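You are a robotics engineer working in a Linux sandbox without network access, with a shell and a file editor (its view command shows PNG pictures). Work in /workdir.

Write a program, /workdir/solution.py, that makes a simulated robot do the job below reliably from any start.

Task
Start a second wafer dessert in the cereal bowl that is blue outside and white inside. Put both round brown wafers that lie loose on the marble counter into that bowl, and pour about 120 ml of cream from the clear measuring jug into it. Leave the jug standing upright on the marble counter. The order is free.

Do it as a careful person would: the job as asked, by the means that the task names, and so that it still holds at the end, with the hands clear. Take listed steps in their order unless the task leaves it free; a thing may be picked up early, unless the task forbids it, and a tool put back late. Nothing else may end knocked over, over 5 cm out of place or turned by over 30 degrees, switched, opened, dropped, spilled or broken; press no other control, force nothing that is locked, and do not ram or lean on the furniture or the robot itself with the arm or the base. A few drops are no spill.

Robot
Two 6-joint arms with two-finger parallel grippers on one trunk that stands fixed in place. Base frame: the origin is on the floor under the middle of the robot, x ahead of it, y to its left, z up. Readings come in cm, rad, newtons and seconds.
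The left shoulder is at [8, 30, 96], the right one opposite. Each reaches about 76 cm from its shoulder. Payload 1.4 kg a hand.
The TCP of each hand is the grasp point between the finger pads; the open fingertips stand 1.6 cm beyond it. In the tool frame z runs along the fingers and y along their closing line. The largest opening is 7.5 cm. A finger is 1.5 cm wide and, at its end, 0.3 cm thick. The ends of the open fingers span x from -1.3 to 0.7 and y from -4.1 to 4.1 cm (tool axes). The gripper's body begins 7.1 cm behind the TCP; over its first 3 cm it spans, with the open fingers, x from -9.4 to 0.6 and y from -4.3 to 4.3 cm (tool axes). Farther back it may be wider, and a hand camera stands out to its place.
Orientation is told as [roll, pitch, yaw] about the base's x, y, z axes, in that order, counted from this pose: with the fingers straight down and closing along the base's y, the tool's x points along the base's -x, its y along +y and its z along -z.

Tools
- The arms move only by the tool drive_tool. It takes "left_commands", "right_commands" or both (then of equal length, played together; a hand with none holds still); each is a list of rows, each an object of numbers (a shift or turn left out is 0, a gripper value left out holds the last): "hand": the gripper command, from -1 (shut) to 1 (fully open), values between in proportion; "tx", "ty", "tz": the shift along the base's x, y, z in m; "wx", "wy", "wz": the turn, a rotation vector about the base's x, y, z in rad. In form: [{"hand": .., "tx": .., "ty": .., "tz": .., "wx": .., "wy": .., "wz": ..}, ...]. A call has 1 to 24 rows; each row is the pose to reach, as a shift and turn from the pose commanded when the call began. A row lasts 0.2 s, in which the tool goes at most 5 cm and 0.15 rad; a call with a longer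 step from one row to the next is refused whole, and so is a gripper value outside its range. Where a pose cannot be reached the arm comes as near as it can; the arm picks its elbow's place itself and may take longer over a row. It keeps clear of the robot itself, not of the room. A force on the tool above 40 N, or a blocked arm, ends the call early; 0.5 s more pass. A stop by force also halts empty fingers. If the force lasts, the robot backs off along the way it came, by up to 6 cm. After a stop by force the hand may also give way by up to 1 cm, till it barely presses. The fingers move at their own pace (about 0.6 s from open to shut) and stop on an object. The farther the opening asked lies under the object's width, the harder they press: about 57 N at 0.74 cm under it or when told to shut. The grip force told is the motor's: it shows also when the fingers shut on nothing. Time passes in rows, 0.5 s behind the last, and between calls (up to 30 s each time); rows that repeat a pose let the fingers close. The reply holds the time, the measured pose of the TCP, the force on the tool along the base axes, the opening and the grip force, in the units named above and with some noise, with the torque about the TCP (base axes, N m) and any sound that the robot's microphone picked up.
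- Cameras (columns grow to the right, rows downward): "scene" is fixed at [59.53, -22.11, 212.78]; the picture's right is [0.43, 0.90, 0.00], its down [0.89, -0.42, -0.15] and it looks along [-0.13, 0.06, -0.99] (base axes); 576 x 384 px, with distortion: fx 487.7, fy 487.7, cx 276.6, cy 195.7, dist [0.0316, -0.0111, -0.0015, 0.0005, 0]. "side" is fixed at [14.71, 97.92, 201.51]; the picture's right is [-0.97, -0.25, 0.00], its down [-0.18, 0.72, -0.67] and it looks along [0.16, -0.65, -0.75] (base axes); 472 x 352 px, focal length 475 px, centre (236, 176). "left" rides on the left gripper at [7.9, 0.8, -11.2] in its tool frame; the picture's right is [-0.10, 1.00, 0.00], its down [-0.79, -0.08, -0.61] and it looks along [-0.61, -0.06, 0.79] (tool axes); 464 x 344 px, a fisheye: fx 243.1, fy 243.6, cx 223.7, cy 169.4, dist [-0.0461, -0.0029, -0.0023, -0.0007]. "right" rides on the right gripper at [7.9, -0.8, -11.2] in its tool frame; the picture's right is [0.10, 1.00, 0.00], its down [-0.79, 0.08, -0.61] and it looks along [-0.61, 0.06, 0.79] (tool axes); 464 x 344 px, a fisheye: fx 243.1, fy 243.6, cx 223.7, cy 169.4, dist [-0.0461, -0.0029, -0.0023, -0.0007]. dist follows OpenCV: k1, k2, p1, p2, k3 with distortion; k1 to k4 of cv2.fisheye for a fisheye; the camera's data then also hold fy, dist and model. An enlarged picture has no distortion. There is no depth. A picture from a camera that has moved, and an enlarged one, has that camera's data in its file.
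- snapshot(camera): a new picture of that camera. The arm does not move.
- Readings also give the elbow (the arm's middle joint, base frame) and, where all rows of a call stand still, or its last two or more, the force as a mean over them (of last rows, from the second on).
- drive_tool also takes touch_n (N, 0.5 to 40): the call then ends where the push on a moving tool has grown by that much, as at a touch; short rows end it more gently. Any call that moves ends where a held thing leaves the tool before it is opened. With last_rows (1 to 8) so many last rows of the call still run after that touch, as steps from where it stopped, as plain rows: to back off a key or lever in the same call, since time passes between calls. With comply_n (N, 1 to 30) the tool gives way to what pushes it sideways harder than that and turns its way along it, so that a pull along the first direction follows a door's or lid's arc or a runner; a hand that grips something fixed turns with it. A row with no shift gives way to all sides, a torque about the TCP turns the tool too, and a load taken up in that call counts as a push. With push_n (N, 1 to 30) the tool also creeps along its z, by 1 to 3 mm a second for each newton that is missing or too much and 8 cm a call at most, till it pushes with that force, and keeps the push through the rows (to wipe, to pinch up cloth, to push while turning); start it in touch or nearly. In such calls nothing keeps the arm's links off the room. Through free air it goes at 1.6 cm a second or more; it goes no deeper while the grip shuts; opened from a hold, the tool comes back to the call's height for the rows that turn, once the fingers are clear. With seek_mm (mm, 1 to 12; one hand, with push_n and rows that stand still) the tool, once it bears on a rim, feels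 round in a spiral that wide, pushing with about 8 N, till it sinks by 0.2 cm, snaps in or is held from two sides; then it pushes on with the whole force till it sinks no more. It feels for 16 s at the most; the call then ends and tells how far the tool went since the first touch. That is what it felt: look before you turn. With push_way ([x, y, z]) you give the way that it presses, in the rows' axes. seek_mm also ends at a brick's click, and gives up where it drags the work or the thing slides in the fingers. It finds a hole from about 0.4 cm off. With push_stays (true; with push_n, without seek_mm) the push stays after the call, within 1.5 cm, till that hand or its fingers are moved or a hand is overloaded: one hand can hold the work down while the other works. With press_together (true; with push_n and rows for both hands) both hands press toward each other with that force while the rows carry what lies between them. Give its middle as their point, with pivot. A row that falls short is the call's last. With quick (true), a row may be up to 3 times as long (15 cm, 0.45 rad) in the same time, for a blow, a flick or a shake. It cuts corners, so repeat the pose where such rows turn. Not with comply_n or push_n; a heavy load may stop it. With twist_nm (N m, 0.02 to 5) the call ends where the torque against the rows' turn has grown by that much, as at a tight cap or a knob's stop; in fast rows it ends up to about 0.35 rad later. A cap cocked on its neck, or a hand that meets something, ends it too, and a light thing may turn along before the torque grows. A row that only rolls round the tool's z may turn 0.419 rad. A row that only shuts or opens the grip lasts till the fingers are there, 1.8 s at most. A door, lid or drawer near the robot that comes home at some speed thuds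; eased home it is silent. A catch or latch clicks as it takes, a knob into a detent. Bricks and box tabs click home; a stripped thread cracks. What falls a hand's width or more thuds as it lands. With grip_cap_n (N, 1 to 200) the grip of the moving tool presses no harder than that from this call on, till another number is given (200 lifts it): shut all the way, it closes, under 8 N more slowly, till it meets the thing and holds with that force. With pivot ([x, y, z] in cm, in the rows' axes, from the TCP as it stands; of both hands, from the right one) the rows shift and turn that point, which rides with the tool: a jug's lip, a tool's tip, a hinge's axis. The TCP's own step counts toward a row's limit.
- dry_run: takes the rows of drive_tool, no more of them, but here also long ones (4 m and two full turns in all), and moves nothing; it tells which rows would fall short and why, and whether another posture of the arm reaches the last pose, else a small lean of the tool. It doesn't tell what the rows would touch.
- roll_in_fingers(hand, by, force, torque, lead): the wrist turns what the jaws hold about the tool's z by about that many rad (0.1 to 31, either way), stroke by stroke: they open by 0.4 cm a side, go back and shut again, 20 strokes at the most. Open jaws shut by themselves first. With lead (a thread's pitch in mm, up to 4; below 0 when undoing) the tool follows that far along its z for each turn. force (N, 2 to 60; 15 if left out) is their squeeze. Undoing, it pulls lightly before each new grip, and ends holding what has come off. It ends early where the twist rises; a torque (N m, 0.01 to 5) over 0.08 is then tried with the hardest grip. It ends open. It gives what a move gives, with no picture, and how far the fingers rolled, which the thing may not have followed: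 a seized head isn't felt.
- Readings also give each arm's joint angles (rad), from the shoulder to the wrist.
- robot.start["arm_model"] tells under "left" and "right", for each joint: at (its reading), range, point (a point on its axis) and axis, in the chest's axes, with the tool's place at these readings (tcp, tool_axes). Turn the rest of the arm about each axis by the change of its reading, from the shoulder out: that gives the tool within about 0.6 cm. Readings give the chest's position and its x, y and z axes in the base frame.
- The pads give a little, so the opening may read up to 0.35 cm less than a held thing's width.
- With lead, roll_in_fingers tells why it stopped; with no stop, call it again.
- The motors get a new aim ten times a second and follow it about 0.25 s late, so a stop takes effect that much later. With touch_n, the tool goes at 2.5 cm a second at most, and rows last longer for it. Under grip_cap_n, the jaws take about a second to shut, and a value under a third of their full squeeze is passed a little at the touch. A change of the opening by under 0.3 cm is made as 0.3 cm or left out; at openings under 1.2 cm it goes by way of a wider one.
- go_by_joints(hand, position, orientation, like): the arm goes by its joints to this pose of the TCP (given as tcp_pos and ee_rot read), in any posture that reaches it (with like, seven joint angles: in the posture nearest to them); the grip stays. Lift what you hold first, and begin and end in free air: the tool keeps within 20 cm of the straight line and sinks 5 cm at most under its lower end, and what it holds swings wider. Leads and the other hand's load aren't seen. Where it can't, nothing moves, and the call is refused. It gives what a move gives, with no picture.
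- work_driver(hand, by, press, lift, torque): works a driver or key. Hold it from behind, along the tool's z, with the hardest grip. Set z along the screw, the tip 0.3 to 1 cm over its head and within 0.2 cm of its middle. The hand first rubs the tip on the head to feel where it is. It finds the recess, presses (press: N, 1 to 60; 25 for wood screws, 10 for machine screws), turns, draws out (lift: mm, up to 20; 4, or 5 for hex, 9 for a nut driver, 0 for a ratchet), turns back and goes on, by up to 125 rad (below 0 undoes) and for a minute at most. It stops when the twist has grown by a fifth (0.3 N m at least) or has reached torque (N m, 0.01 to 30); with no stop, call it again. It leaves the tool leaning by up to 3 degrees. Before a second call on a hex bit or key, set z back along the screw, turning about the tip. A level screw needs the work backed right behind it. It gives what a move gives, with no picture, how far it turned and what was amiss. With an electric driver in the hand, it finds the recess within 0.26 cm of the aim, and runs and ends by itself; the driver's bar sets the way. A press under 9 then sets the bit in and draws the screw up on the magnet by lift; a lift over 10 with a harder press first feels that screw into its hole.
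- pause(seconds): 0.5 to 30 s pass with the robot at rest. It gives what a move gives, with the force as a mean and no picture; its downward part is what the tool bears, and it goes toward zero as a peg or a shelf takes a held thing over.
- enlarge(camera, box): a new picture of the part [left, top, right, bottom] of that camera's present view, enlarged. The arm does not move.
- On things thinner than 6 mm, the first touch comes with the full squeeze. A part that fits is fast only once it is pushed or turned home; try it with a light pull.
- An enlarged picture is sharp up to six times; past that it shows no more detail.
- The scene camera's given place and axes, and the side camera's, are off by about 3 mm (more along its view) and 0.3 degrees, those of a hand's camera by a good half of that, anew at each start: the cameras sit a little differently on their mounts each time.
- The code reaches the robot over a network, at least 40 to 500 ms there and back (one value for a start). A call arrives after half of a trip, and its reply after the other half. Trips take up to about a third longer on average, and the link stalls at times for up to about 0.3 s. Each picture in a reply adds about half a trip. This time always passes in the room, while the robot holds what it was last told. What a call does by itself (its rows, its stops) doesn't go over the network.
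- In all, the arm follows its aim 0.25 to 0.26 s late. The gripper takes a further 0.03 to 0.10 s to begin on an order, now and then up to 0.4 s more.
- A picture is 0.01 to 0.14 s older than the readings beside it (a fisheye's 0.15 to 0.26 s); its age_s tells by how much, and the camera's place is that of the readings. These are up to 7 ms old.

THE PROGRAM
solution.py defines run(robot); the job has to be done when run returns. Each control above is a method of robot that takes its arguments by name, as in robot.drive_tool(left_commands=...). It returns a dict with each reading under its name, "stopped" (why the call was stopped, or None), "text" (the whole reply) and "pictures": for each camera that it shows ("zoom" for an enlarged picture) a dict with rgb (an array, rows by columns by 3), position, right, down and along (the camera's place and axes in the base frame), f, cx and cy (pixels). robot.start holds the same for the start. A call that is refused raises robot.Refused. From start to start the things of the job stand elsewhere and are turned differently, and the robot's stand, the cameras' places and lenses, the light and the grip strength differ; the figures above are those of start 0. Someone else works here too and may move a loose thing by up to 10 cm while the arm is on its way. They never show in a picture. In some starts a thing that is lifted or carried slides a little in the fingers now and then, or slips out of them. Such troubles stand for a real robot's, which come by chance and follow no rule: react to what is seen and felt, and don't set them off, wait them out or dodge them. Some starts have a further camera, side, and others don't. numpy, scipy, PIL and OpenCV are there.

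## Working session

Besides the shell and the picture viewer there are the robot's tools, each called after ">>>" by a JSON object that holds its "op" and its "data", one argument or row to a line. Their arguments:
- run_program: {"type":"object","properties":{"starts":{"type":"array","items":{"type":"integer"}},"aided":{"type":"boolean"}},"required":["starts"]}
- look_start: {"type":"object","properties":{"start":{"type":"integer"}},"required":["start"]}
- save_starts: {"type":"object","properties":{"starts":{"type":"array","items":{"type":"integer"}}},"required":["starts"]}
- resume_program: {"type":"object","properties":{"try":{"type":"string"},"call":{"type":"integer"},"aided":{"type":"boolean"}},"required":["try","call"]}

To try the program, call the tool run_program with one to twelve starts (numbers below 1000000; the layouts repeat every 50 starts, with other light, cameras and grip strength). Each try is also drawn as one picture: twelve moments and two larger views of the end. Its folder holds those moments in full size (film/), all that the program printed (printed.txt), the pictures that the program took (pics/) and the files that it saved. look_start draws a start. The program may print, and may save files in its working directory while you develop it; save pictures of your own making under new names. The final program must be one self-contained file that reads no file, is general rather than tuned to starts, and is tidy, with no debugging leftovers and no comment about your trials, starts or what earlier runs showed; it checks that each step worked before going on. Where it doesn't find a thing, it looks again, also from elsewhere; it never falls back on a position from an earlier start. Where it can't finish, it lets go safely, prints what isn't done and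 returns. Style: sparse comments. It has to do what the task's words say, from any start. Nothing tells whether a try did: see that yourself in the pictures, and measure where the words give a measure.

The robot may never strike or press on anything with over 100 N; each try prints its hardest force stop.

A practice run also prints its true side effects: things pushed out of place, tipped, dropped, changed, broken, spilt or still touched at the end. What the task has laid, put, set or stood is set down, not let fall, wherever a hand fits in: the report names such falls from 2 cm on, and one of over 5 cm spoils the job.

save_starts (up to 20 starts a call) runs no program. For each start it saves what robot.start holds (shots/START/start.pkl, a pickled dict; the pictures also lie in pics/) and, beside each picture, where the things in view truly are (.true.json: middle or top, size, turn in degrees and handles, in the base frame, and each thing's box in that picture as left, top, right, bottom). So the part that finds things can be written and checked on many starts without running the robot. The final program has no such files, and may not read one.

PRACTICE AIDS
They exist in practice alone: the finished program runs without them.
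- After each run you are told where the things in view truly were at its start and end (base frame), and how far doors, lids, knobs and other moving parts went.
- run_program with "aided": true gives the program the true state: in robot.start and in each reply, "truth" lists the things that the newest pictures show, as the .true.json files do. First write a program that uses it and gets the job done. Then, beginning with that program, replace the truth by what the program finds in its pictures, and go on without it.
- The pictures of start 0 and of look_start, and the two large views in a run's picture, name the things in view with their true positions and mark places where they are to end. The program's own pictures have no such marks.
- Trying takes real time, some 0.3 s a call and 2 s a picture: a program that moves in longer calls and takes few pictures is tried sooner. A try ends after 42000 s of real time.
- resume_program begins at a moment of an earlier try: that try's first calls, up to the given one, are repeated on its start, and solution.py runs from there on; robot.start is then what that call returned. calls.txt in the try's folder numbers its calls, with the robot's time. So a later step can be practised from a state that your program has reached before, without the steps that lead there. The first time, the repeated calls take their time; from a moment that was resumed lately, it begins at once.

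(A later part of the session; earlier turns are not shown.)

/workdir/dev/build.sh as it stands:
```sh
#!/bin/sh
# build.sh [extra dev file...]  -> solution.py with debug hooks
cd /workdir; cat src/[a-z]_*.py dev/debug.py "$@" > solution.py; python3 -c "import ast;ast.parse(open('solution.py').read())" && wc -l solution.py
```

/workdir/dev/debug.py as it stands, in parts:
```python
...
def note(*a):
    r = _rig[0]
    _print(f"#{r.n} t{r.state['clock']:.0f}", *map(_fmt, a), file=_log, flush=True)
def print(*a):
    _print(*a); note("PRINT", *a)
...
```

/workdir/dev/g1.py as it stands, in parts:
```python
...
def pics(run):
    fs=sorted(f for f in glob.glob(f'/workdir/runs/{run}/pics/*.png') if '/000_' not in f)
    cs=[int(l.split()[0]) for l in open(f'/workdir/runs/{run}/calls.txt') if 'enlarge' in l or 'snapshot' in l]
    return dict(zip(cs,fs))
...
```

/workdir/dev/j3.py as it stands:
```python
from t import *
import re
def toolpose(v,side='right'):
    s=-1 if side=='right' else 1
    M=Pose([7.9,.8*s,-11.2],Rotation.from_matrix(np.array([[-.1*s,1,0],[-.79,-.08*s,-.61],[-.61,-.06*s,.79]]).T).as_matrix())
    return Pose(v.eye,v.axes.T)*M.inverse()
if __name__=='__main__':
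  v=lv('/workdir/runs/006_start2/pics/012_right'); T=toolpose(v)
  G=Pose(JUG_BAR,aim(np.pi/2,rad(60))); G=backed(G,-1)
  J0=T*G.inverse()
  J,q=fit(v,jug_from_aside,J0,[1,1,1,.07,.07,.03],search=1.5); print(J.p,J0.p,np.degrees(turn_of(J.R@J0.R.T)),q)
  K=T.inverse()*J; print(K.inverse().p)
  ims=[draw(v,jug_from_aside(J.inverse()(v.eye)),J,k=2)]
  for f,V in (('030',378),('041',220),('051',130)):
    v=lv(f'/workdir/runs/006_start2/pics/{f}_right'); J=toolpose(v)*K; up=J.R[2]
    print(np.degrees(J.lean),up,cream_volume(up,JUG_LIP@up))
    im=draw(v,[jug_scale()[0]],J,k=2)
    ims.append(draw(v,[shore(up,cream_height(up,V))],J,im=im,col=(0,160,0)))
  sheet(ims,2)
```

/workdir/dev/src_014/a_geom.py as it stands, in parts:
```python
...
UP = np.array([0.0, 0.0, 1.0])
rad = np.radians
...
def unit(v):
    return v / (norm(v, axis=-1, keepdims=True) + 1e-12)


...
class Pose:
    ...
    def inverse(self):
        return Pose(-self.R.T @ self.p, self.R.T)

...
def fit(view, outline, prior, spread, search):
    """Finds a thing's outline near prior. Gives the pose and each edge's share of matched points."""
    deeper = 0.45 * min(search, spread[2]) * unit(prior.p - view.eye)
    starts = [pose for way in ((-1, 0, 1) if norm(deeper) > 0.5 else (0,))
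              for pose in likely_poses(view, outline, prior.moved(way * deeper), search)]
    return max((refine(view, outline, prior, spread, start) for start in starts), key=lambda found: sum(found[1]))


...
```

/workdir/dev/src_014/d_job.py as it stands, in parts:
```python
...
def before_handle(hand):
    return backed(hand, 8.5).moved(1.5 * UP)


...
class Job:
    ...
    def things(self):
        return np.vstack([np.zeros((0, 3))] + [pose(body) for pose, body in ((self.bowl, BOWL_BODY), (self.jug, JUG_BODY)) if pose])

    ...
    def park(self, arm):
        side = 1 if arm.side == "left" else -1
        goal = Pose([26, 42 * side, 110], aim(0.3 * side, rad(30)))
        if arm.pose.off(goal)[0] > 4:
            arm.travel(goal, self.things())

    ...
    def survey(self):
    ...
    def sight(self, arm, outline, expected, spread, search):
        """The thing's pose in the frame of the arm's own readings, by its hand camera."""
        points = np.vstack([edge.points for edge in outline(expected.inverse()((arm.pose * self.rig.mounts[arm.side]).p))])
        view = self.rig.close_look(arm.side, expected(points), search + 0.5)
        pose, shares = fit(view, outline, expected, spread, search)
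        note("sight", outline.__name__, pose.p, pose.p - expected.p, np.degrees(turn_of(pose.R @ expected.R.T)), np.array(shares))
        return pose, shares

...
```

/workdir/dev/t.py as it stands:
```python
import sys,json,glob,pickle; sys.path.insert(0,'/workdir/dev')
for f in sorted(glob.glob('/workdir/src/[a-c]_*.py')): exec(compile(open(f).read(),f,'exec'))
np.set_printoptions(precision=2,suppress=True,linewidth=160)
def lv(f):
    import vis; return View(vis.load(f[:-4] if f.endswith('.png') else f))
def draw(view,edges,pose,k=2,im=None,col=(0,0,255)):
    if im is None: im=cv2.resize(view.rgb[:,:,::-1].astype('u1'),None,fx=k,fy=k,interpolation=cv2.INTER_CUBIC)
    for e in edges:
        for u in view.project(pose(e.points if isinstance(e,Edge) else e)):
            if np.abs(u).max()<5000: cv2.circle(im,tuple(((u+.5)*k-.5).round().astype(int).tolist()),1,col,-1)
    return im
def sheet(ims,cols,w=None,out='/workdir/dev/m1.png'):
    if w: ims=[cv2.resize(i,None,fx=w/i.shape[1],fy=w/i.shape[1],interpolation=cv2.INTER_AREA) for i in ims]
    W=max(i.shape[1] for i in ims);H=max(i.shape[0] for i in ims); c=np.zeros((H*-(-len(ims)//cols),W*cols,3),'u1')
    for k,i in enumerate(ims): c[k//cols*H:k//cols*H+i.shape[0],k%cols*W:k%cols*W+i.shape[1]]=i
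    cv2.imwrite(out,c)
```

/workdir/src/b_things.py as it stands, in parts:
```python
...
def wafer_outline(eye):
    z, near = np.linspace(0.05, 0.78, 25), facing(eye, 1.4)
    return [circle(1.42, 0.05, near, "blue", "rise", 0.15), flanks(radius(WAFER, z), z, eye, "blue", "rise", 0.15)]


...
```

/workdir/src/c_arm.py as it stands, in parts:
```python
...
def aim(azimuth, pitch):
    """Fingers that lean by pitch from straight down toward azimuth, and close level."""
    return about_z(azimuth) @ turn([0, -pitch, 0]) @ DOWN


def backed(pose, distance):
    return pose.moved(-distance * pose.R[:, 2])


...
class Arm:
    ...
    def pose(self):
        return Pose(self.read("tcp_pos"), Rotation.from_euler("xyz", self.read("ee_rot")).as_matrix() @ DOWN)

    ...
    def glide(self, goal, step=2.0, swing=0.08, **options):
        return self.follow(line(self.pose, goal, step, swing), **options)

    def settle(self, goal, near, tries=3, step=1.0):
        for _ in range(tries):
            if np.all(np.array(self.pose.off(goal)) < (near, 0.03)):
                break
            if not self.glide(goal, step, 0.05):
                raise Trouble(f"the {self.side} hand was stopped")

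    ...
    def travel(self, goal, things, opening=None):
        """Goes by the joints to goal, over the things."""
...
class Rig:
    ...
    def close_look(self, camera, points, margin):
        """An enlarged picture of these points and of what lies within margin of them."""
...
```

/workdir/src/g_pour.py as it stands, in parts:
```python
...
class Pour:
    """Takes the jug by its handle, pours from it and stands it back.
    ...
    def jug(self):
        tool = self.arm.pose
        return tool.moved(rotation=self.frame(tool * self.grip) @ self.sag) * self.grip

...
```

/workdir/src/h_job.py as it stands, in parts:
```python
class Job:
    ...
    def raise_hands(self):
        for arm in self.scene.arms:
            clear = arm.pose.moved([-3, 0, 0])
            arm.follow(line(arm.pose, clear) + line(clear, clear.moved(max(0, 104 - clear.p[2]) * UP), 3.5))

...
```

```bash
cd /workdir; cat runs/015_start1/log.txt | cut -c1-500 | grep -v truth; sed -n 18,26p runs/014_start1/calls.txt; grep -n "\[\[" runs/014_start2/printed.txt | head -4 | cut -c1-200; grep -v TRUE runs/014_start2/printed.txt | head -40 | cut -c1-150
```

```text
#1 t2 TEXT 7  left hand out of reach, approached as far as the arm can: row 7 (row 7: joint 4 at its end (1 is at the shoulder); short by 0.4 cm and 0.0 rad) | left joints allow a turn about the tool's z of: [1.396, -1.222]
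#1 t2       TRUE wafer [49.20 8.60 90.40] yaw 92.00 tilt 0
#1 t2       TRUE wafer [46.80 -11.40 90.40] yaw -87.00 tilt 0
#1 t2       TRUE bowl [58.50 -6.40 93.40] yaw -94.00 tilt 0
#1 t2       TRUE jug [47.20 -23.20 97.20] yaw -8.00 tilt 0
#2 t4 TEXT 7  right hand out of reach, approached as far as the arm can: row 7 (row 7: joint 4 at its end (1 is at the shoulder); short by 0.6 cm and 0.0 rad) | right joints allow a turn about the tool's z of: [1.571, -0.873]
#3 t6 TEXT 6  left joints allow a turn about the tool's z of: [1.92, -2.618]
#4 t8 TEXT 6  right joints allow a turn about the tool's z of: [2.618, -1.92]
#6 t8 locate scene fit_bowl [58.3  -6.56 90.  ] -1.61 1.00
#7 t8 locate scene fit_jug [ 45.51 -23.19  90.  ] -8.35 0.99
#7 t8 survey [[ 46.5 -11.5  90. ] [49.   8.5 90. ]] 0.00
#7 t8 limits [[-2.58 -1.54  0.45 -1.54  0.03 -2.06]
 [ 3.02  2.06  3.05  1.54  3.11  2.06]]
#7 t8 sweep [-0.6  -0.33  1.65  1.33  1.43 -0.27] [0.47 0.4  1.35 1.06 1.67 0.28]
#8 t16 TEXT 24  right joints allow a turn about the tool's z of: [1.745, -2.443]
#9 t17 TEXT 1  right joints allow a turn about the tool's z of: [1.745, -2.443]
#9 t17 cmd 25 [ 43.31 -11.63  98.42] [ 43.03 -11.28  97.35] [0.48 0.4  1.36 1.04 1.67 0.29] [[ 0.28 -0.35  1.07] [ 0.   -0.01 -0.  ]]
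#9 t17 clock: 17.3
left_tcp_pos: [25.86, 42.09, 109.98]
left_ee_rot: [0.007, -0.509, 0.3]
left_ft_force: [1.0, -0.4, 1.4]
left_ft_torque: [-0.03, 0.08, 0.05]
left_width: 7.49
left_finger_force: 0.1
left_joint angles: [-0.597, -0.328, 0.0, 1.635, 1.34, 1.433, -0.26]
left_elbow: [0.61, 26.29, 121.0]
right_tcp_pos: [43.03, -11.28, 97.35]
right_ee_rot: [0.002, -0.351, 0.174]
right_ft_force: [3.6, 1.9, 2.0]
right_ft_torque: [0.01, 0.1, 0.0]
right_width: 4.8
right_finger_force: 0.1
right_joint angles: [0.478, 0.401, 0.0, 1.365, 1.038, 1.672, 0.288]
right_elbow: [16.9, -24.29, 120.31]
right joints allow a turn about the tool's z of: [1.745, -2.443]
chest position: [-0.0, -0.02, 96.03]
chest axes: [[1.0, 0.0, 0.0], [0.0, 1.0, 0.0], [0.0, 0.0, 1.0]]
#10 t23 TEXT 24  right joints allow a turn about the tool's z of: [2.443, -1.92]
#11 t24 TEXT 1  right joints allow a turn about the tool's z of: [2.443, -1.92]
#11 t24 cmd 25 [ 26.26 -42.32 111.06] [ 26.27 -41.99 110.59] [-0.59 -0.32  1.61  1.34  1.42 -0.25] [[-0.01 -0.33  0.47] [ 0.  0. -0.]]
18 27.2 s enlarge
19 31.5 s drive_tool
20 33.2 s drive_tool
21 34.9 s drive_tool
22 36.2 s drive_tool
23 38.6 s drive_tool
24 39.8 s drive_tool
25 40.0 s snapshot
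26 40.9 s enlarge
7:#7 t6 survey [[42.  25.5 90. ] [37.5 -6.  90. ]] 0.00
8:#7 t6 plan [[8.84 left -50.00 15.00] [4.16 right 60.00 48.00]]
26:#30 t39 survey [[37.5 -6.  90. ]] 1.05
27:#30 t39 plan [[7.45 left -10.00 25.00] [7.78 right 20.00 15.00]]
#6 t6 locate scene fit_bowl [48.96  1.53 90.  ] 2.75 1.00
#7 t6 locate scene fit_jug [ 47.83 -21.13  90.  ] -95.94 0.96
#7 t6 survey [[42.  25.5 90. ] [37.5 -6.  90. ]] 0.00
#7 t6 plan [[8.84 left -50.00 15.00] [4.16 right 60.00 48.00]]
#9 t13 sight wafer_outline [42.43 25.58 89.99] [ 0.43  0.08 -0.01] [ 3.93  1.05 -0.  ] [1. 1.]
#12 t15 sight wafer_outline [42.36 25.76 90.18] [-0.07  0.18  0.19] [0.55 0.51 0.  ] [1. 1.]
#15 t18 sight wafer_outline [42.38 25.59 90.03] [ 0.02 -0.17  0.  ] [-0.36 -0.57 -0.  ] [1. 1.]
#15 t18 miss 0.04 -0.13
#16 t20 shut 2.68 8.8
#19 t25 sight bowl_from_aside [49.5   1.39 89.97] [ 0.54 -0.15 -0.03] [ 1.75 -2.34  0.  ] [1.  0.7 1. ]
#21 t26 sight bowl_from_aside [49.48  1.4  90.22] [-0.01  0.01  0.26] [0.18 0.12 0.  ] [1.   0.63 1.  ]
#24 t31 low [ 0.1  -0.12  0.15] 2.68 [-1.06  1.06  1.19] 25.36
#29 t39 locate scene fit_bowl [48.96  1.53 90.  ] -0.55 1.00
#30 t39 locate scene fit_jug [ 47.83 -21.13  90.  ] -95.94 0.96
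#30 t39 survey [[37.5 -6.  90. ]] 1.05
#30 t39 plan [[7.45 left -10.00 25.00] [7.78 right 20.00 15.00]]
#32 t48 sight wafer_outline [38.18 -6.54 89.56] [ 0.68 -0.54 -0.44] [-0.16 -2.41  0.  ] [1. 1.]
#35 t50 sight wafer_outline [38.17 -6.48 89.75] [-0.01  0.06  0.19] [-0.26 -0.57 -0.  ] [1. 1.]
#39 t53 sight wafer_outline [38.1  -6.38 89.79] [-0.07  0.1  -0.  ] [-0.1   0.34 -0.  ] [1. 1.]
#39 t53 miss -0.16 0.08
#40 t58 shut 0.00 2.3
Trying again, as the wafer isn't held.
#46 t67 locate scene fit_bowl [48.96  1.53 90.  ] 6.26 1.00
#47 t67 locate scene fit_jug [ 47.83 -21.13  90.  ] -95.92 0.96
#47 t67 survey [[36.  -6.5 90. ]] 1.05
#47 t67 plan [[7.76 left -70.00 20.00] [7.78 right 0.00 15.00]]
#49 t75 sight wafer_outline [36.7  -7.2  89.59] [ 0.7  -0.7  -0.41] [-0.91 -2.25  0.  ] [1. 1.]
#52 t77 sight wafer_outline [36.63 -7.05 89.74] [-0.07  0.14  0.14] [-0.78 -0.64 -0.  ] [1. 1.]
#57 t81 sight wafer_outline [36.51 -6.84 89.83] [-0.12  0.21 -0.  ] [0.15 0.24 0.  ] [1. 1.]
#57 t81 miss -0.37 0.06
#61 t85 sight wafer_outline [36.49 -6.83 89.83] [-0.02  0.01 -0.  ] [0.12 0.15 0.  ] [1. 1.]
#61 t85 miss -0.22 -0.27
#62 t88 shut 2.18 4.9
#65 t92 sight bowl_from_aside [49.38  0.97 89.68] [ 0.42 -0.56 -0.32] [-0.91  0.73  0.  ] [1. 1. 1.]
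#67 t94 sight bowl_from_aside [49.28  0.93 89.66] [-0.09 -0.05 -0.02] [-0.22  0.26  0.  ] [0.97 0.9  1.  ]
#69 t97 low [ 0.05 -0.05  0.25] 2.18 [2.5  0.   1.75] 49.02
#75 t107 locate scene fit_bowl [48.96  1.53 90.  ] 5.94 1.00
#76 t107 locate scene fit_jug [ 47.84 -21.13  90.  ] -95.84 0.96
#77 t110 survey [] 2.08
#77 t110 pour plans [[7.02 left 65.00 -155.84 0.00] [7.07 left 70.00 -135.84 0.00] [6.09 left 75.00 -135.84 0.00] [9.03 right 95.00 -95.84 0.00] [8.93
```

```bash
cd /workdir/dev; cat > w1.py <<'EOF'
from t import *
from g1 import pics
from j3 import toolpose
ims=[]
for run,n,side in (('014_start1',18,'right'),('014_start2',39,'right'),('014_start2',61,'right'),('014_start2',15,'left'),('014_start1',57,'left'),('014_start1',105,'left')):
    v=lv(pics(run)[n]); T=toolpose(v,side)
    w=Pose(T([.6,0,1.6]))
    W,sh=fit(v,wafer_outline,w,[2,2,1,.03,.03,1e-3],1.5)
    h=unit(np.cross(T.R[:,1],UP)); 
    print(run,n,'pitch %.0f'%np.degrees(np.arccos(-T.R[2,2])),'wafer-tip: along %.2f up %.2f'%((W.p-w.p)@h,(W.p-w.p)[2]),T.inverse()(W.p),sh)
    pts=np.array([[x,y,1.6] for x in (-1.3,-.75,0,.7) for y in (-2.4,2.4)])
    im=draw(v,wafer_outline(W.inverse()(v.eye)),W,k=1); ims.append(draw(v,[pts],T,k=1,im=im,col=(0,255,0)))
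sheet(ims,3,464)
EOF
python3 w1.py
```

```text
014_start1 18 pitch 20 wafer-tip: along -0.42 up -0.00 [1.   0.12 1.45] [np.float64(1.0), np.float64(1.0)]
014_start2 39 pitch 18 wafer-tip: along -0.31 up -0.01 [0.9  0.07 1.51] [np.float64(1.0), np.float64(1.0)]
014_start2 61 pitch 18 wafer-tip: along -0.40 up 0.01 [ 0.98 -0.28  1.47] [np.float64(1.0), np.float64(1.0)]
014_start2 15 pitch 11 wafer-tip: along -0.01 up 0.02 [ 0.61 -0.11  1.58] [np.float64(1.0), np.float64(1.0)]
014_start1 57 pitch 24 wafer-tip: along 0.01 up -0.03 [0.61 0.29 1.64] [np.float64(1.0), np.float64(1.0)]
014_start1 105 pitch 56 wafer-tip: along -0.43 up -0.17 [ 0.98 -0.1   1.34] [np.float64(0.3333333333333333), np.float64(1.0)]
```

View /workdir/dev/m1.png

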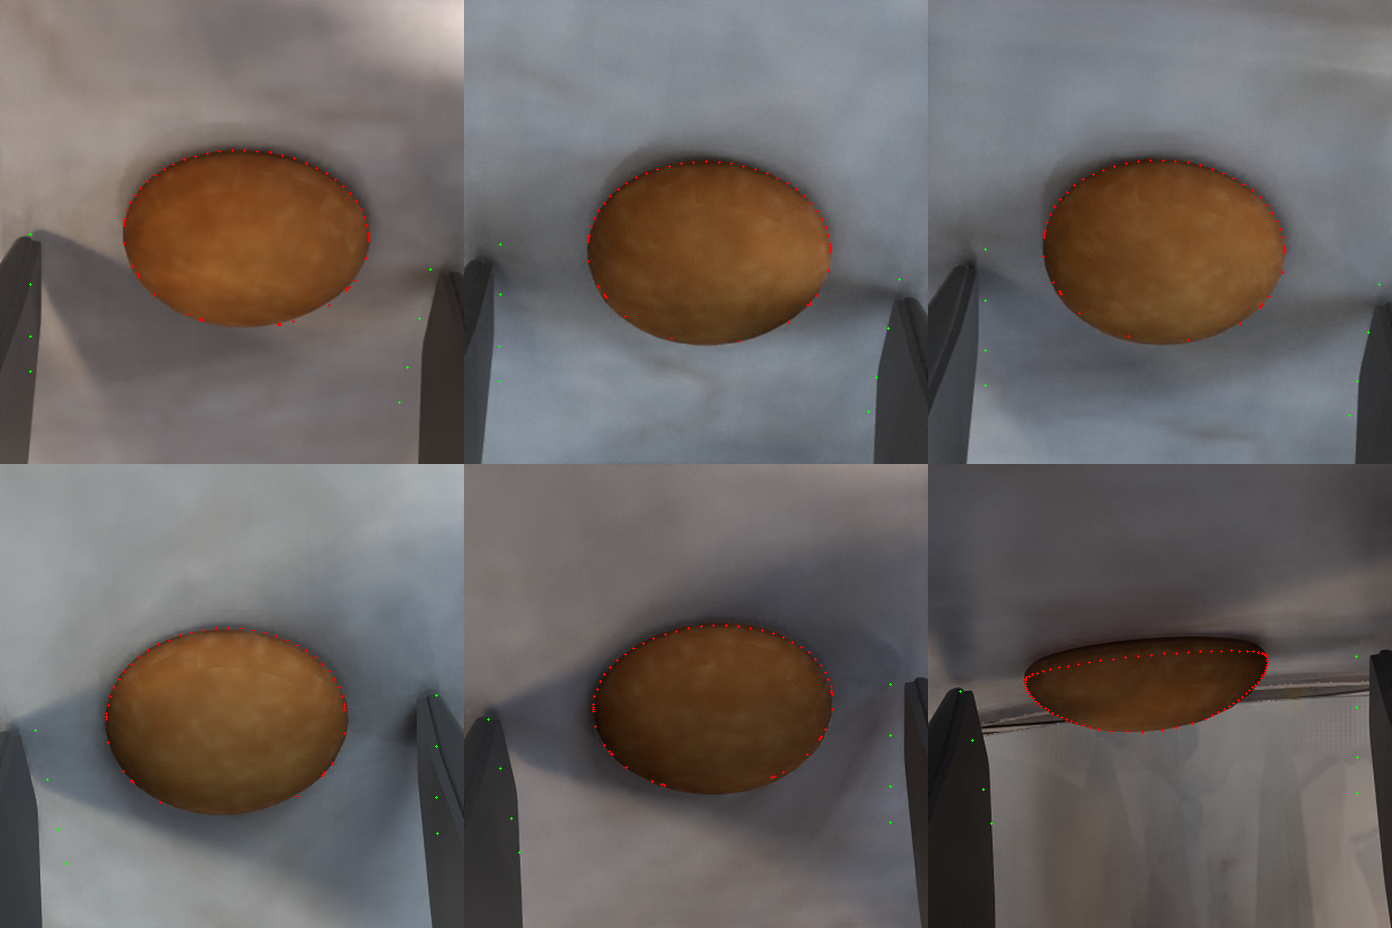

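```bash
cd /workdir; grep -E " (U0|U0b|bar|approach|P|J|B|U1|rim|pour plans) |sight jug|Trying|TRUE meas" runs/014_start4/printed.txt | cut -c1-190 | sed -n 1,100p
```

```text
#1 t2       TRUE measuring jug [56.40 -17.60 97.20] yaw 159.00 tilt 0
Trying again, as the wafer isn't held.
#81 t121 pour plans [[6.42 left 60.00 -161.29 4.00] [7.09 left 65.00 -171.29 0.00] [6.18 left 70.00 178.71 0.00] [-inf right 20.00 -131.29 0.00] [-inf right 20.00 -131.29 0.00] [-inf right 2
#83 t129 sight jug_top [ 56.53 -18.45  87.47] [-1.01 -0.08 -2.53] [ 0.42  1.75 -0.  ] [0.61 0.84]
#87 t133 sight jug_top [ 56.17 -17.63  87.59] [-0.36  0.81  0.12] [ 0.99 -0.48  0.  ] [0.48 0.81]
#89 t135       TRUE measuring jug [56.20 -17.60 97.30] yaw 155.00 tilt 0
#90 t137       TRUE measuring jug [56.00 -17.30 97.30] yaw 151.00 tilt 0
#94 t142       TRUE measuring jug [55.00 -17.10 97.60] yaw 145.00 tilt 7
#94 t142 rim 1.00 21.8
#95 t145       TRUE measuring jug [54.40 -16.40 97.50] yaw 167.00 tilt 5
#96 t146       TRUE measuring jug [54.00 -16.30 97.60] yaw 175.00 tilt 5
#98 t149       TRUE measuring jug [54.10 -15.80 97.30] yaw 180.00 tilt 0
#99 t151       TRUE measuring jug [51.50 -17.50 98.00] yaw -176.00 tilt 22
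#100 t154       TRUE measuring jug [54.00 -15.30 97.20] yaw -159.00 tilt 0
#103 t154 pour plans [[8.90 left 60.00 -159.42 0.00] [8.80 left 65.00 -159.42 0.00] [7.82 left 70.00 -159.42 0.00] [-inf right 20.00 -129.42 0.00] [-inf right 20.00 -129.42 0.00] [-inf right
#107 t165 sight jug_from_aside [ 55.32 -14.76  90.04] [0.2  0.27 0.04] [ 0.33  1.22 -0.91] [1.   1.   1.   0.4  0.75 0.95]
#107 t165 U0 364.06 0.27
#109 t167 sight jug_from_aside [ 55.3  -14.72  90.08] [-0.02  0.04  0.04] [0.65 0.77 0.3 ] [1.  1.  1.  1.  1.  0.8]
#109 t167 U0b [368.82 0.27]
#110 t168 approach 4.40 [0.18 0.01 0.08]
#111 t170 approach 3.00 [ 0.   -0.06  0.04]
#112 t172       TRUE measuring jug [54.10 -15.70 97.20] yaw -154.00 tilt 0
#112 t172 approach 1.50 [ 0.11 -0.    0.25]
#113 t173       TRUE measuring jug [54.30 -16.30 97.20] yaw -148.00 tilt 0
#114 t174 approach 0 [0.08 0.12 0.42]
#115 t174 sight jug_from_aside [ 55.61 -15.28  90.13] [ 0.31 -0.56  0.05] [-0.39  0.06  2.28] [0.4  1.   0.43 0.93 0.69 0.5 ]
#116 t176       TRUE measuring jug [54.60 -16.70 97.30] yaw -144.00 tilt 0
#117 t177       TRUE measuring jug [54.90 -16.80 97.30] yaw -146.00 tilt 1
#117 t177 bar 1.02 50.6 offset [ 0.79 -0.32  0.39] sag [1.25 1.74 0.  ]
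#119 t179       TRUE measuring jug [55.50 -16.50 97.70] yaw -156.00 tilt 5
#120 t180       TRUE measuring jug [54.90 -16.20 97.80] yaw -158.00 tilt 5
#122 t183       TRUE measuring jug [55.00 -16.80 97.90] yaw -160.00 tilt 6
#123 t184       TRUE measuring jug [54.90 -17.00 98.20] yaw -161.00 tilt 6
#124 t185       TRUE measuring jug [55.30 -17.40 99.40] yaw -161.00 tilt 4
#126 t188       TRUE measuring jug [56.50 -14.60 99.70] yaw -152.00 tilt 3
#127 t190       TRUE measuring jug [57.70 -10.80 100.30] yaw -138.00 tilt 4
#128 t192       TRUE measuring jug [59.60 -6.50 102.30] yaw -124.00 tilt 6
#130 t192 B 0.90 0.22 1.00 [66.56 10.27 90.  ]
#131 t196       TRUE measuring jug [60.00 -5.10 100.30] yaw -122.00 tilt 14
#132 t198       TRUE measuring jug [60.90 -4.30 101.10] yaw -122.00 tilt 25
#133 t200       TRUE measuring jug [61.80 -3.00 103.80] yaw -123.00 tilt 36
#134 t200 J 37.27 35.62 1.24 415.57 0.24
#135 t203       TRUE measuring jug [61.00 -2.40 102.90] yaw -119.00 tilt 47
#136 t203 J 47.43 46.79 1.07 345.83 0.20
#137 t203 B 5.18 0.04 0.60 [66.54 10.27 90.  ]
#137 t203 P 47.23 B 435.88 J 0.00 T 0.00 = 15.00 rate 0 lip [-0.08 -2.57 11.49] sag [1.9  0.14 0.  ]
#138 t205       TRUE measuring jug [59.80 -2.30 103.70] yaw -116.00 tilt 52
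#139 t205 J 51.76 51.27 -1.72 344.65 0.23
#140 t205       TRUE measuring jug [59.90 -2.30 104.00] yaw -117.00 tilt 52
#140 t205 B 5.12 0.07 0.50 [66.55 10.28 90.  ]
#140 t205 P 51.61 B 427.27 J 0.59 T 0.00 = 15.59 rate 0 lip [-1.45 -2.34 11.37] sag [1.41 0.3  0.  ]
#141 t208       TRUE measuring jug [60.00 -2.30 104.20] yaw -118.00 tilt 54
#142 t208 J 54.11 53.59 -0.76 345.47 0.25
#143 t208 B 5.18 0.03 0.50 [66.55 10.3  90.  ]
#143 t208 P 53.95 B 435.88 J 0.00 T 0.00 = 15.00 rate 0.00 lip [-1.27 -2.51 11.36] sag [1.13 0.45 0.  ]
#144 t210       TRUE measuring jug [60.00 -2.30 104.20] yaw -118.00 tilt 56
#145 t210 J 55.20 55.27 -0.30 350.10 0.23
#146 t210 B 3.72 0.02 0.43 [66.53 10.26 90.  ]
#146 t210 P 55.22 B 242.34 J -4.63 T 0.00 = 15.00 rate 0.00 lip [-1.24 -2.46 11.14] sag [1.01 0.44 0.  ]
#148 t212 J 56.07 55.95 -0.90 344.44 0.24
#149 t212 B 4.50 0.02 0.38 [66.54 10.27 90.  ]
#149 t212 P 56.03 B 341.55 J 1.03 T 0.00 = 16.03 rate 0.06 lip [-1.33 -2.38 10.99] sag [0.74 0.47 0.  ]
#151 t214 J 56.92 56.07 -1.16 336.58 0.25
#152 t214 B 3.32 0.02 0.32 [66.56 10.26 90.  ]
#152 t214 P 56.67 B 196.25 J 8.89 T 0.00 = 23.89 rate 1.34 lip [-1.31 -2.26 10.91] sag [0.45 0.73 0.  ]
#153 t215       TRUE measuring jug [60.20 -2.20 104.20] yaw -118.00 tilt 59
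#154 t215 J 58.25 57.50 -1.95 325.56 0.23
#156 t218       TRUE measuring jug [59.50 -2.20 102.60] yaw -119.00 tilt 46
#157 t220       TRUE measuring jug [59.40 -2.50 103.80] yaw -120.00 tilt 32
#158 t222       TRUE measuring jug [58.30 -4.20 104.10] yaw -121.00 tilt 19
#159 t224       TRUE measuring jug [58.00 -5.80 101.00] yaw -121.00 tilt 6
#160 t226       TRUE measuring jug [58.10 -5.90 99.80] yaw -120.00 tilt 2
#162 t228       TRUE measuring jug [57.00 -8.50 99.20] yaw -130.00 tilt 2
#163 t231       TRUE measuring jug [55.10 -12.20 100.10] yaw -144.00 tilt 2
#164 t233       TRUE measuring jug [53.80 -15.90 101.60] yaw -157.00 tilt 2
#166 t235       TRUE measuring jug [53.80 -15.90 97.80] yaw -157.00 tilt 2
#167 t239       TRUE measuring jug [53.90 -15.90 97.20] yaw -156.00 tilt 0
Trying again, as the bowl has moved.
#174 t251 pour plans [[8.90 left 60.00 -156.62 0.00] [8.80 left 65.00 -156.62 0.00] [7.82 left 70.00 -156.62 0.00] [-inf right 20.00 -136.62 0.00] [-inf right 20.00 -126.62 0.00] [-inf right
#178 t262 sight jug_from_aside [ 55.26 -15.24  90.01] [0.24 0.36 0.01] [ 1.07  2.23 -0.62] [1.  1.  1.  1.  1.  0.9]
#178 t262 U0 351.91 0.23
#180 t265 sight jug_from_aside [ 55.19 -15.29  90.05] [-0.06 -0.05  0.05] [-0.01 -0.26  0.13] [1.  1.  1.  1.  1.  0.8]
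#180 t265 U0b [350.81 0.26]
#181 t266 approach 4.40 [-0.07  0.01  0.11]
#182 t268 approach 3.00 [0.13 0.04 0.03]
#183 t269       TRUE measuring jug [53.90 -16.30 97.20] yaw -152.00 tilt 0
#183 t269 approach 1.50 [ 0.08 -0.09  0.21]
#184 t270       TRUE measuring jug [54.20 -17.00 97.30] yaw -144.00 tilt 0
#185 t271 approach 0 [0.16 0.12 0.39]
#186 t271 sight jug_from_aside [ 55.46 -15.89  90.15] [ 0.27 -0.61  0.09] [-0.65 -0.05  2.06] [0.42 1.   0.36 0.93 0.75 0.65]
#187 t273       TRUE measuring jug [54.60 -17.30 97.30] yaw -141.00 tilt 0
#188 t275       TRUE measuring jug [54.80 -17.60 97.30] yaw -143.00 tilt 1
#188 t275 bar 1.02 51.1 offset [ 0.73 -0.35  0.39] sag [1.14 1.62 0.  ]
#190 t277       TRUE measuring jug [55.40 -17.20 97.70] yaw -151.00 tilt 5
#191 t278       TRUE measuring jug [55.30 -16.90 97.80] yaw -155.00 tilt 6
#193 t281       TRUE measuring jug [55.00 -17.50 98.00] yaw -157.00 tilt 7
#194 t282       TRUE measuring jug [55.40 -17.90 99.10] yaw -157.00 tilt 6
#195 t283       TRUE measuring jug [55.70 -18.00 99.10] yaw -157.00 tilt 5
#198 t286       TRUE measuring jug [56.40 -15.20 100.10] yaw -148.00 tilt 4
#199 t289       TRUE measuring jug [58.20 -10.80 100.50] yaw -135.00 tilt 4
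```

```bash
cd /workdir/dev; python3 - <<'EOF'
from g1 import *
P=pics('014_start4'); print(sorted(P)[15:40])
sheet([cv2.imread(P[n]) for n in (83,87,109,115,118,137,149,155,247)],3,520)
EOF
```

```text
[53, 54, 55, 57, 59, 64, 68, 72, 79, 80, 81, 83, 87, 101, 102, 103, 107, 109, 115, 118, 125, 129, 130, 134, 136]
```

View /workdir/dev/m1.png

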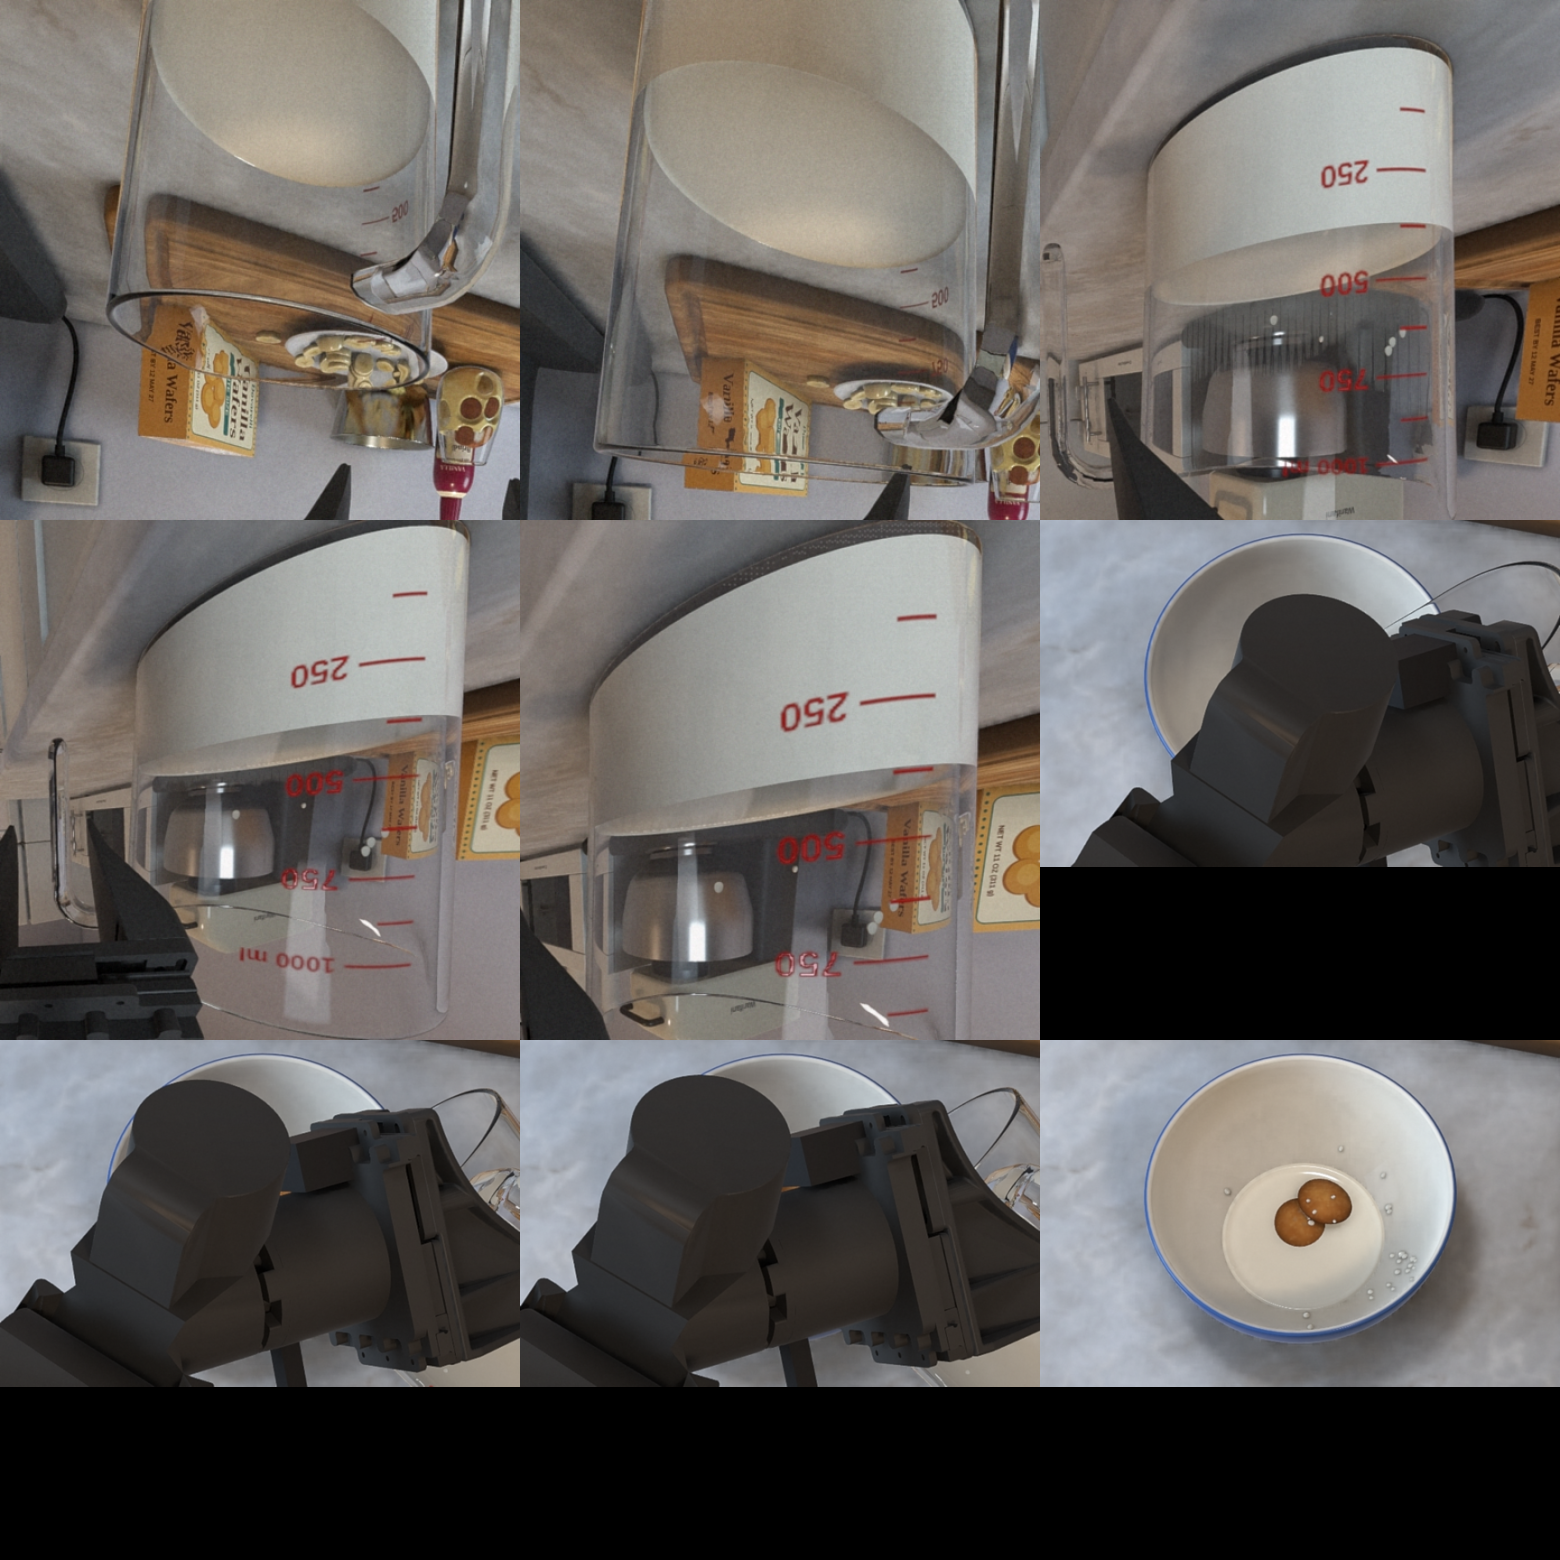

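```bash
cd /workdir; for s in 0 1 2; do echo == $s; grep -E " (bar|approach|rim) |sight jug_top|TRUE meas" runs/014_start$s/printed.txt | grep -B14 " bar " | cut -c1-130; done
cat > dev/x1.py <<'EOF'
def run(robot):
    job = Job(robot); job.raise_hands(); sc = job.scene
    for arm in sc.arms: sc.park(arm)
    sc.survey(True)
    left, arm = sc.arms
    for opening, pitch, z in ((4.0, 62, 8.6), (3.0, 62, 8.6), (3.6, 62, 7.0), (3.6, 70, 7.4)):
        hand = Pose([9.45, 0, z], aim(np.pi / 2, rad(pitch)))
        p = Pour(sc, arm, hand, 0, 0); jug = sc.jug
        arm.travel(jug * before_handle(hand), sc.things(), opening)
        arm.settle(jug * before_handle(hand), .9); jug, _ = p.sight(jug, 3)
        arm.settle(jug * backed(hand, 5), .3); jug, _ = p.sight(jug, 1)
        for back in (3.5, 2.6, 2.0, 1.4, 0.8, 0.2, -0.5):
            arm.settle(jug * backed(hand, back), .2, tries=2, step=.5)
            t = [t for t in sc.rig.state["truth"] if t["name"] == "measuring jug"][0]
            note("AT", opening, pitch, jug.inverse()(arm.pose.p), t["centre"], t["yaw"])
        sc.rig.close_look("scene", jug([8, -2, 10]), 9)
        if "side" in sc.rig.seen: sc.rig.close_look("side", jug([8, -2, 10]), 10)
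        arm.glide(backed(arm.pose, 8)); sc.park(arm); sc.survey(True)
EOF
sh dev/build.sh dev/x1.py; ls shots/*/pics/*side.png | head -30 | cut -d/ -f2 | tr '\n' ' '
```

```text
== 0
#1 t2       TRUE measuring jug [47.50 -22.90 97.20] yaw 6.00 tilt 0
#74 t108 sight jug_top [ 46.47 -23.57  90.25] [-0.21 -0.57  0.25] [-1.88 -0.79  0.  ] [0.89 0.88]
#76 t109 sight jug_top [ 46.53 -23.53  90.26] [0.06 0.04 0.01] [-0.08 -0.21  0.  ] [0.88 0.81]
#81 t117       TRUE measuring jug [47.30 -23.00 97.30] yaw 9.00 tilt 0
#81 t117 rim 0.68 30.1
#82 t119       TRUE measuring jug [47.30 -23.10 97.40] yaw -9.00 tilt 2
#83 t120       TRUE measuring jug [47.70 -23.40 97.30] yaw -29.00 tilt 1
#96 t138 approach 4.40 [-0.06 -0.03  0.21]
#97 t139 approach 3.00 [-0.04  0.04  0.48]
#98 t141       TRUE measuring jug [47.80 -23.30 97.20] yaw -26.00 tilt 0
#99 t142 approach 1.50 [ 0.34 -0.01  0.17]
#100 t143       TRUE measuring jug [47.90 -22.60 97.20] yaw -20.00 tilt 0
#101 t144 approach 0 [0.21 0.09 0.15]
#103 t146       TRUE measuring jug [47.80 -21.90 97.20] yaw -16.00 tilt 0
#105 t148 bar 0.97 56.8 offset [-0.28  0.75 -0.08] sag [1.48 1.78 0.  ]
== 1
#1 t2       TRUE measuring jug [47.20 -23.20 97.20] yaw -8.00 tilt 0
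#79 t121       TRUE measuring jug [44.20 -21.80 97.70] yaw -43.00 tilt 4
#80 t122       TRUE measuring jug [44.70 -20.80 98.00] yaw -38.00 tilt 8
#83 t125       TRUE measuring jug [45.70 -17.10 99.00] yaw -41.00 tilt 33
#87 t129       TRUE measuring jug [45.40 -17.50 99.00] yaw -42.00 tilt 31
#89 t132       TRUE measuring jug [46.00 -19.20 97.20] yaw -28.00 tilt 0
#250 t370 approach 4.40 [0.02 0.07 0.08]
#252 t372 approach 3.00 [-0.06  0.07  0.18]
#253 t374 approach 1.50 [ 0.1  -0.42 -0.18]
#254 t375       TRUE measuring jug [46.40 -18.30 97.20] yaw -20.00 tilt 0
#255 t376 approach 0 [0.54 0.18 0.19]
#257 t378       TRUE measuring jug [46.70 -17.90 97.30] yaw -15.00 tilt 0
#259 t381       TRUE measuring jug [47.00 -17.50 97.30] yaw -18.00 tilt 0
#259 t381 bar 0.98 55.7 offset [ 1.67  0.51 -0.46] sag [1.36 3.66 0.  ]
--
#295 t430       TRUE measuring jug [57.50 -20.00 101.30] yaw -76.00 tilt 4
#296 t433       TRUE measuring jug [55.20 -20.00 102.40] yaw -62.00 tilt 3
#297 t435       TRUE measuring jug [52.70 -20.20 101.30] yaw -48.00 tilt 2
#298 t438       TRUE measuring jug [50.10 -19.80 101.10] yaw -35.00 tilt 2
#299 t439       TRUE measuring jug [47.60 -19.00 100.70] yaw -24.00 tilt 2
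#301 t441       TRUE measuring jug [47.00 -18.70 97.50] yaw -24.00 tilt 3
#302 t443       TRUE measuring jug [47.20 -18.70 97.30] yaw -23.00 tilt 0
#318 t468 approach 4.40 [-0.09  0.07 -0.08]
#320 t470 approach 3.00 [-0.11  0.07  0.32]
#321 t472       TRUE measuring jug [47.40 -18.50 97.20] yaw -20.00 tilt 0
#322 t472 approach 1.50 [ 0.28 -0.2   0.26]
#323 t474       TRUE measuring jug [47.50 -17.80 97.20] yaw -12.00 tilt 0
#324 t475 approach 0 [0.52 0.13 0.13]
#326 t477       TRUE measuring jug [47.20 -16.80 97.30] yaw -7.00 tilt 0
#328 t480 bar 0.98 56.1 offset [ 1.03  0.88 -0.3 ] sag [2.42 5.4  0.  ]
== 2
#1 t1       TRUE measuring jug [47.90 -22.50 97.20] yaw -95.00 tilt 0
#84 t117 approach 4.40 [ 0.2   0.03 -0.01]
#85 t118 approach 3.00 [-0.03 -0.02 -0.07]
#86 t119       TRUE measuring jug [48.20 -22.60 97.30] yaw -92.00 tilt 0
#86 t119 approach 1.50 [ 0.08 -0.02  0.16]
#87 t120       TRUE measuring jug [48.90 -22.60 97.30] yaw -84.00 tilt 0
#88 t122 approach 0 [0.09 0.33 0.51]
#90 t123       TRUE measuring jug [49.30 -22.70 97.20] yaw -80.00 tilt 0
#92 t126 bar 0.98 51.5 offset [ 1.29 -0.41 -0.84] sag [ 0.73 -2.08  0.  ]
1373 solution.py
0 1 10 11 12 13 14 15 16 17 18 19 2 20 21 22 23 24 25 26 27 28 29 3 30 31 32 33 34 35 
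```

>>> {"op": "run_program", "data": {
  "starts": [2],
  "aided": true
}}

```text
start 2: the program ran to its end; ended at 85 s after 87 calls; force stops 0; side effects: none; picture: runs/016_start2/film.png
truly, at the start (base frame, cm): vanilla wafer middle [42.3, 25.7, 90.4], turned 142.0 degrees; cereal bowl middle [49.1, 1.6, 93.4], turned -176.0 degrees; vanilla wafer middle [37.6, -6.0, 90.4], turned 167.0 degrees; measuring jug middle [47.9, -22.5, 97.2], turned -95.0 degrees; counter front top [46.0, -5.0, 90.0], turned -90.0 degrees; kitchen scale tare button middle [54.8, 59.9, 91.9], slid to -0.0 (shut 0.0, open 0.2); top utensil unit drawer middle [57.3, 53.0, 78.0], slid to 0.0 (shut 0.0, open 47.5); stemless glass middle [72.0, 44.0, 96.0], turned -92.0 degrees
truly, at the end (base frame, cm): vanilla wafer middle [42.3, 25.7, 90.4], turned 142.0 degrees; cereal bowl middle [49.1, 1.6, 93.4], turned -176.0 degrees; vanilla wafer middle [37.6, -6.0, 90.4], turned 167.0 degrees; measuring jug middle [49.7, -22.9, 97.2], turned -74.0 degrees; counter front top [46.0, -5.0, 90.0], turned -90.0 degrees; kitchen scale tare button middle [54.8, 59.9, 91.9], slid to -0.0 (shut 0.0, open 0.2)
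truly, parts that move: kitchen scale tare button slides from 0 (shut) to 2 (open) mm: -0 at the start, -0 to -0 on the way, -0 at the end; top utensil unit drawer slides from 0 (shut) to 475 (open) mm: 0 at the start, 0 to 0 on the way, 0 at the end; stand mixer beater turns from 0 (shut) to 180 (open) degrees: 0 at the start, 0 to 0 on the way, 0 at the end
```

```bash
cd /workdir; grep " AT " runs/016_start2/log.txt | cut -d' ' -f3-; cd dev; python3 - <<'EOF'
from g1 import *
P=pics('016_start2'); ns=[n for n in sorted(P) if lv(P[n]).size[0]!=464]
at=[int(l.split()[0][1:]) for l in open('/workdir/runs/016_start2/log.txt') if ' AT ' in l][6::7]
sheet([cv2.imread(P[n+k]) for k in (1,2) for n in at if n+k in P],4,450)
EOF
```

```text
AT 4.00 62 [ 9.49 -3.02 10.21] [47.90 -22.50 97.20] -95.00
AT 4.00 62 [ 9.52 -2.33  9.88] [47.90 -22.50 97.20] -95.00
AT 4.00 62 [ 9.42 -1.74  9.49] [47.90 -22.50 97.20] -95.00
AT 4.00 62 [ 9.48 -1.26  9.31] [47.90 -22.50 97.20] -95.00
AT 4.00 62 [ 9.39 -0.67  9.08] [48.00 -22.60 97.30] -93.00
AT 4.00 62 [9.57 0.04 8.87] [48.30 -22.60 97.20] -90.00
AT 4.00 62 [9.44 0.67 8.59] [48.60 -22.60 97.20] -87.00
AT 3.00 62 [ 9.36 -3.2  10.25] [48.60 -22.60 97.20] -87.00
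AT 3.00 62 [ 9.39 -2.32  9.93] [48.60 -22.60 97.20] -87.00
AT 3.00 62 [ 9.48 -1.74  9.54] [48.60 -22.60 97.20] -87.00
AT 3.00 62 [ 9.46 -1.28  9.13] [48.60 -22.60 97.20] -87.00
AT 3.00 62 [ 9.47 -0.77  8.84] [48.80 -22.70 97.30] -85.00
AT 3.00 62 [ 9.47 -0.17  8.75] [49.00 -22.80 97.20] -82.00
AT 3.00 62 [9.52 0.46 8.52] [49.30 -22.90 97.20] -79.00
AT 3.60 62 [ 9.41 -2.96  8.65] [49.30 -22.90 97.20] -79.00
AT 3.60 62 [ 9.4  -2.31  8.26] [49.30 -22.90 97.20] -79.00
AT 3.60 62 [ 9.49 -1.77  8.08] [49.30 -22.90 97.20] -79.00
AT 3.60 62 [ 9.51 -1.22  7.5 ] [49.30 -22.90 97.20] -79.00
AT 3.60 62 [ 9.46 -0.64  7.49] [49.30 -22.90 97.20] -79.00
AT 3.60 62 [ 9.5  -0.34  7.16] [49.30 -22.90 97.30] -78.00
AT 3.60 62 [9.77 0.67 7.17] [49.80 -22.90 97.30] -73.00
AT 3.60 70 [ 9.47 -3.45  8.68] [49.70 -22.90 97.20] -74.00
AT 3.60 70 [ 9.4 -2.5  8.2] [49.70 -22.90 97.20] -74.00
AT 3.60 70 [ 9.55 -1.81  8.18] [49.70 -22.90 97.20] -74.00
AT 3.60 70 [ 9.47 -1.23  7.98] [49.70 -22.90 97.20] -74.00
AT 3.60 70 [ 9.34 -0.83  7.63] [49.70 -22.90 97.20] -74.00
AT 3.60 70 [ 9.5  -0.23  7.41] [49.70 -22.90 97.20] -74.00
AT 3.60 70 [9.49 0.43 7.24] [49.70 -22.90 97.20] -74.00
```

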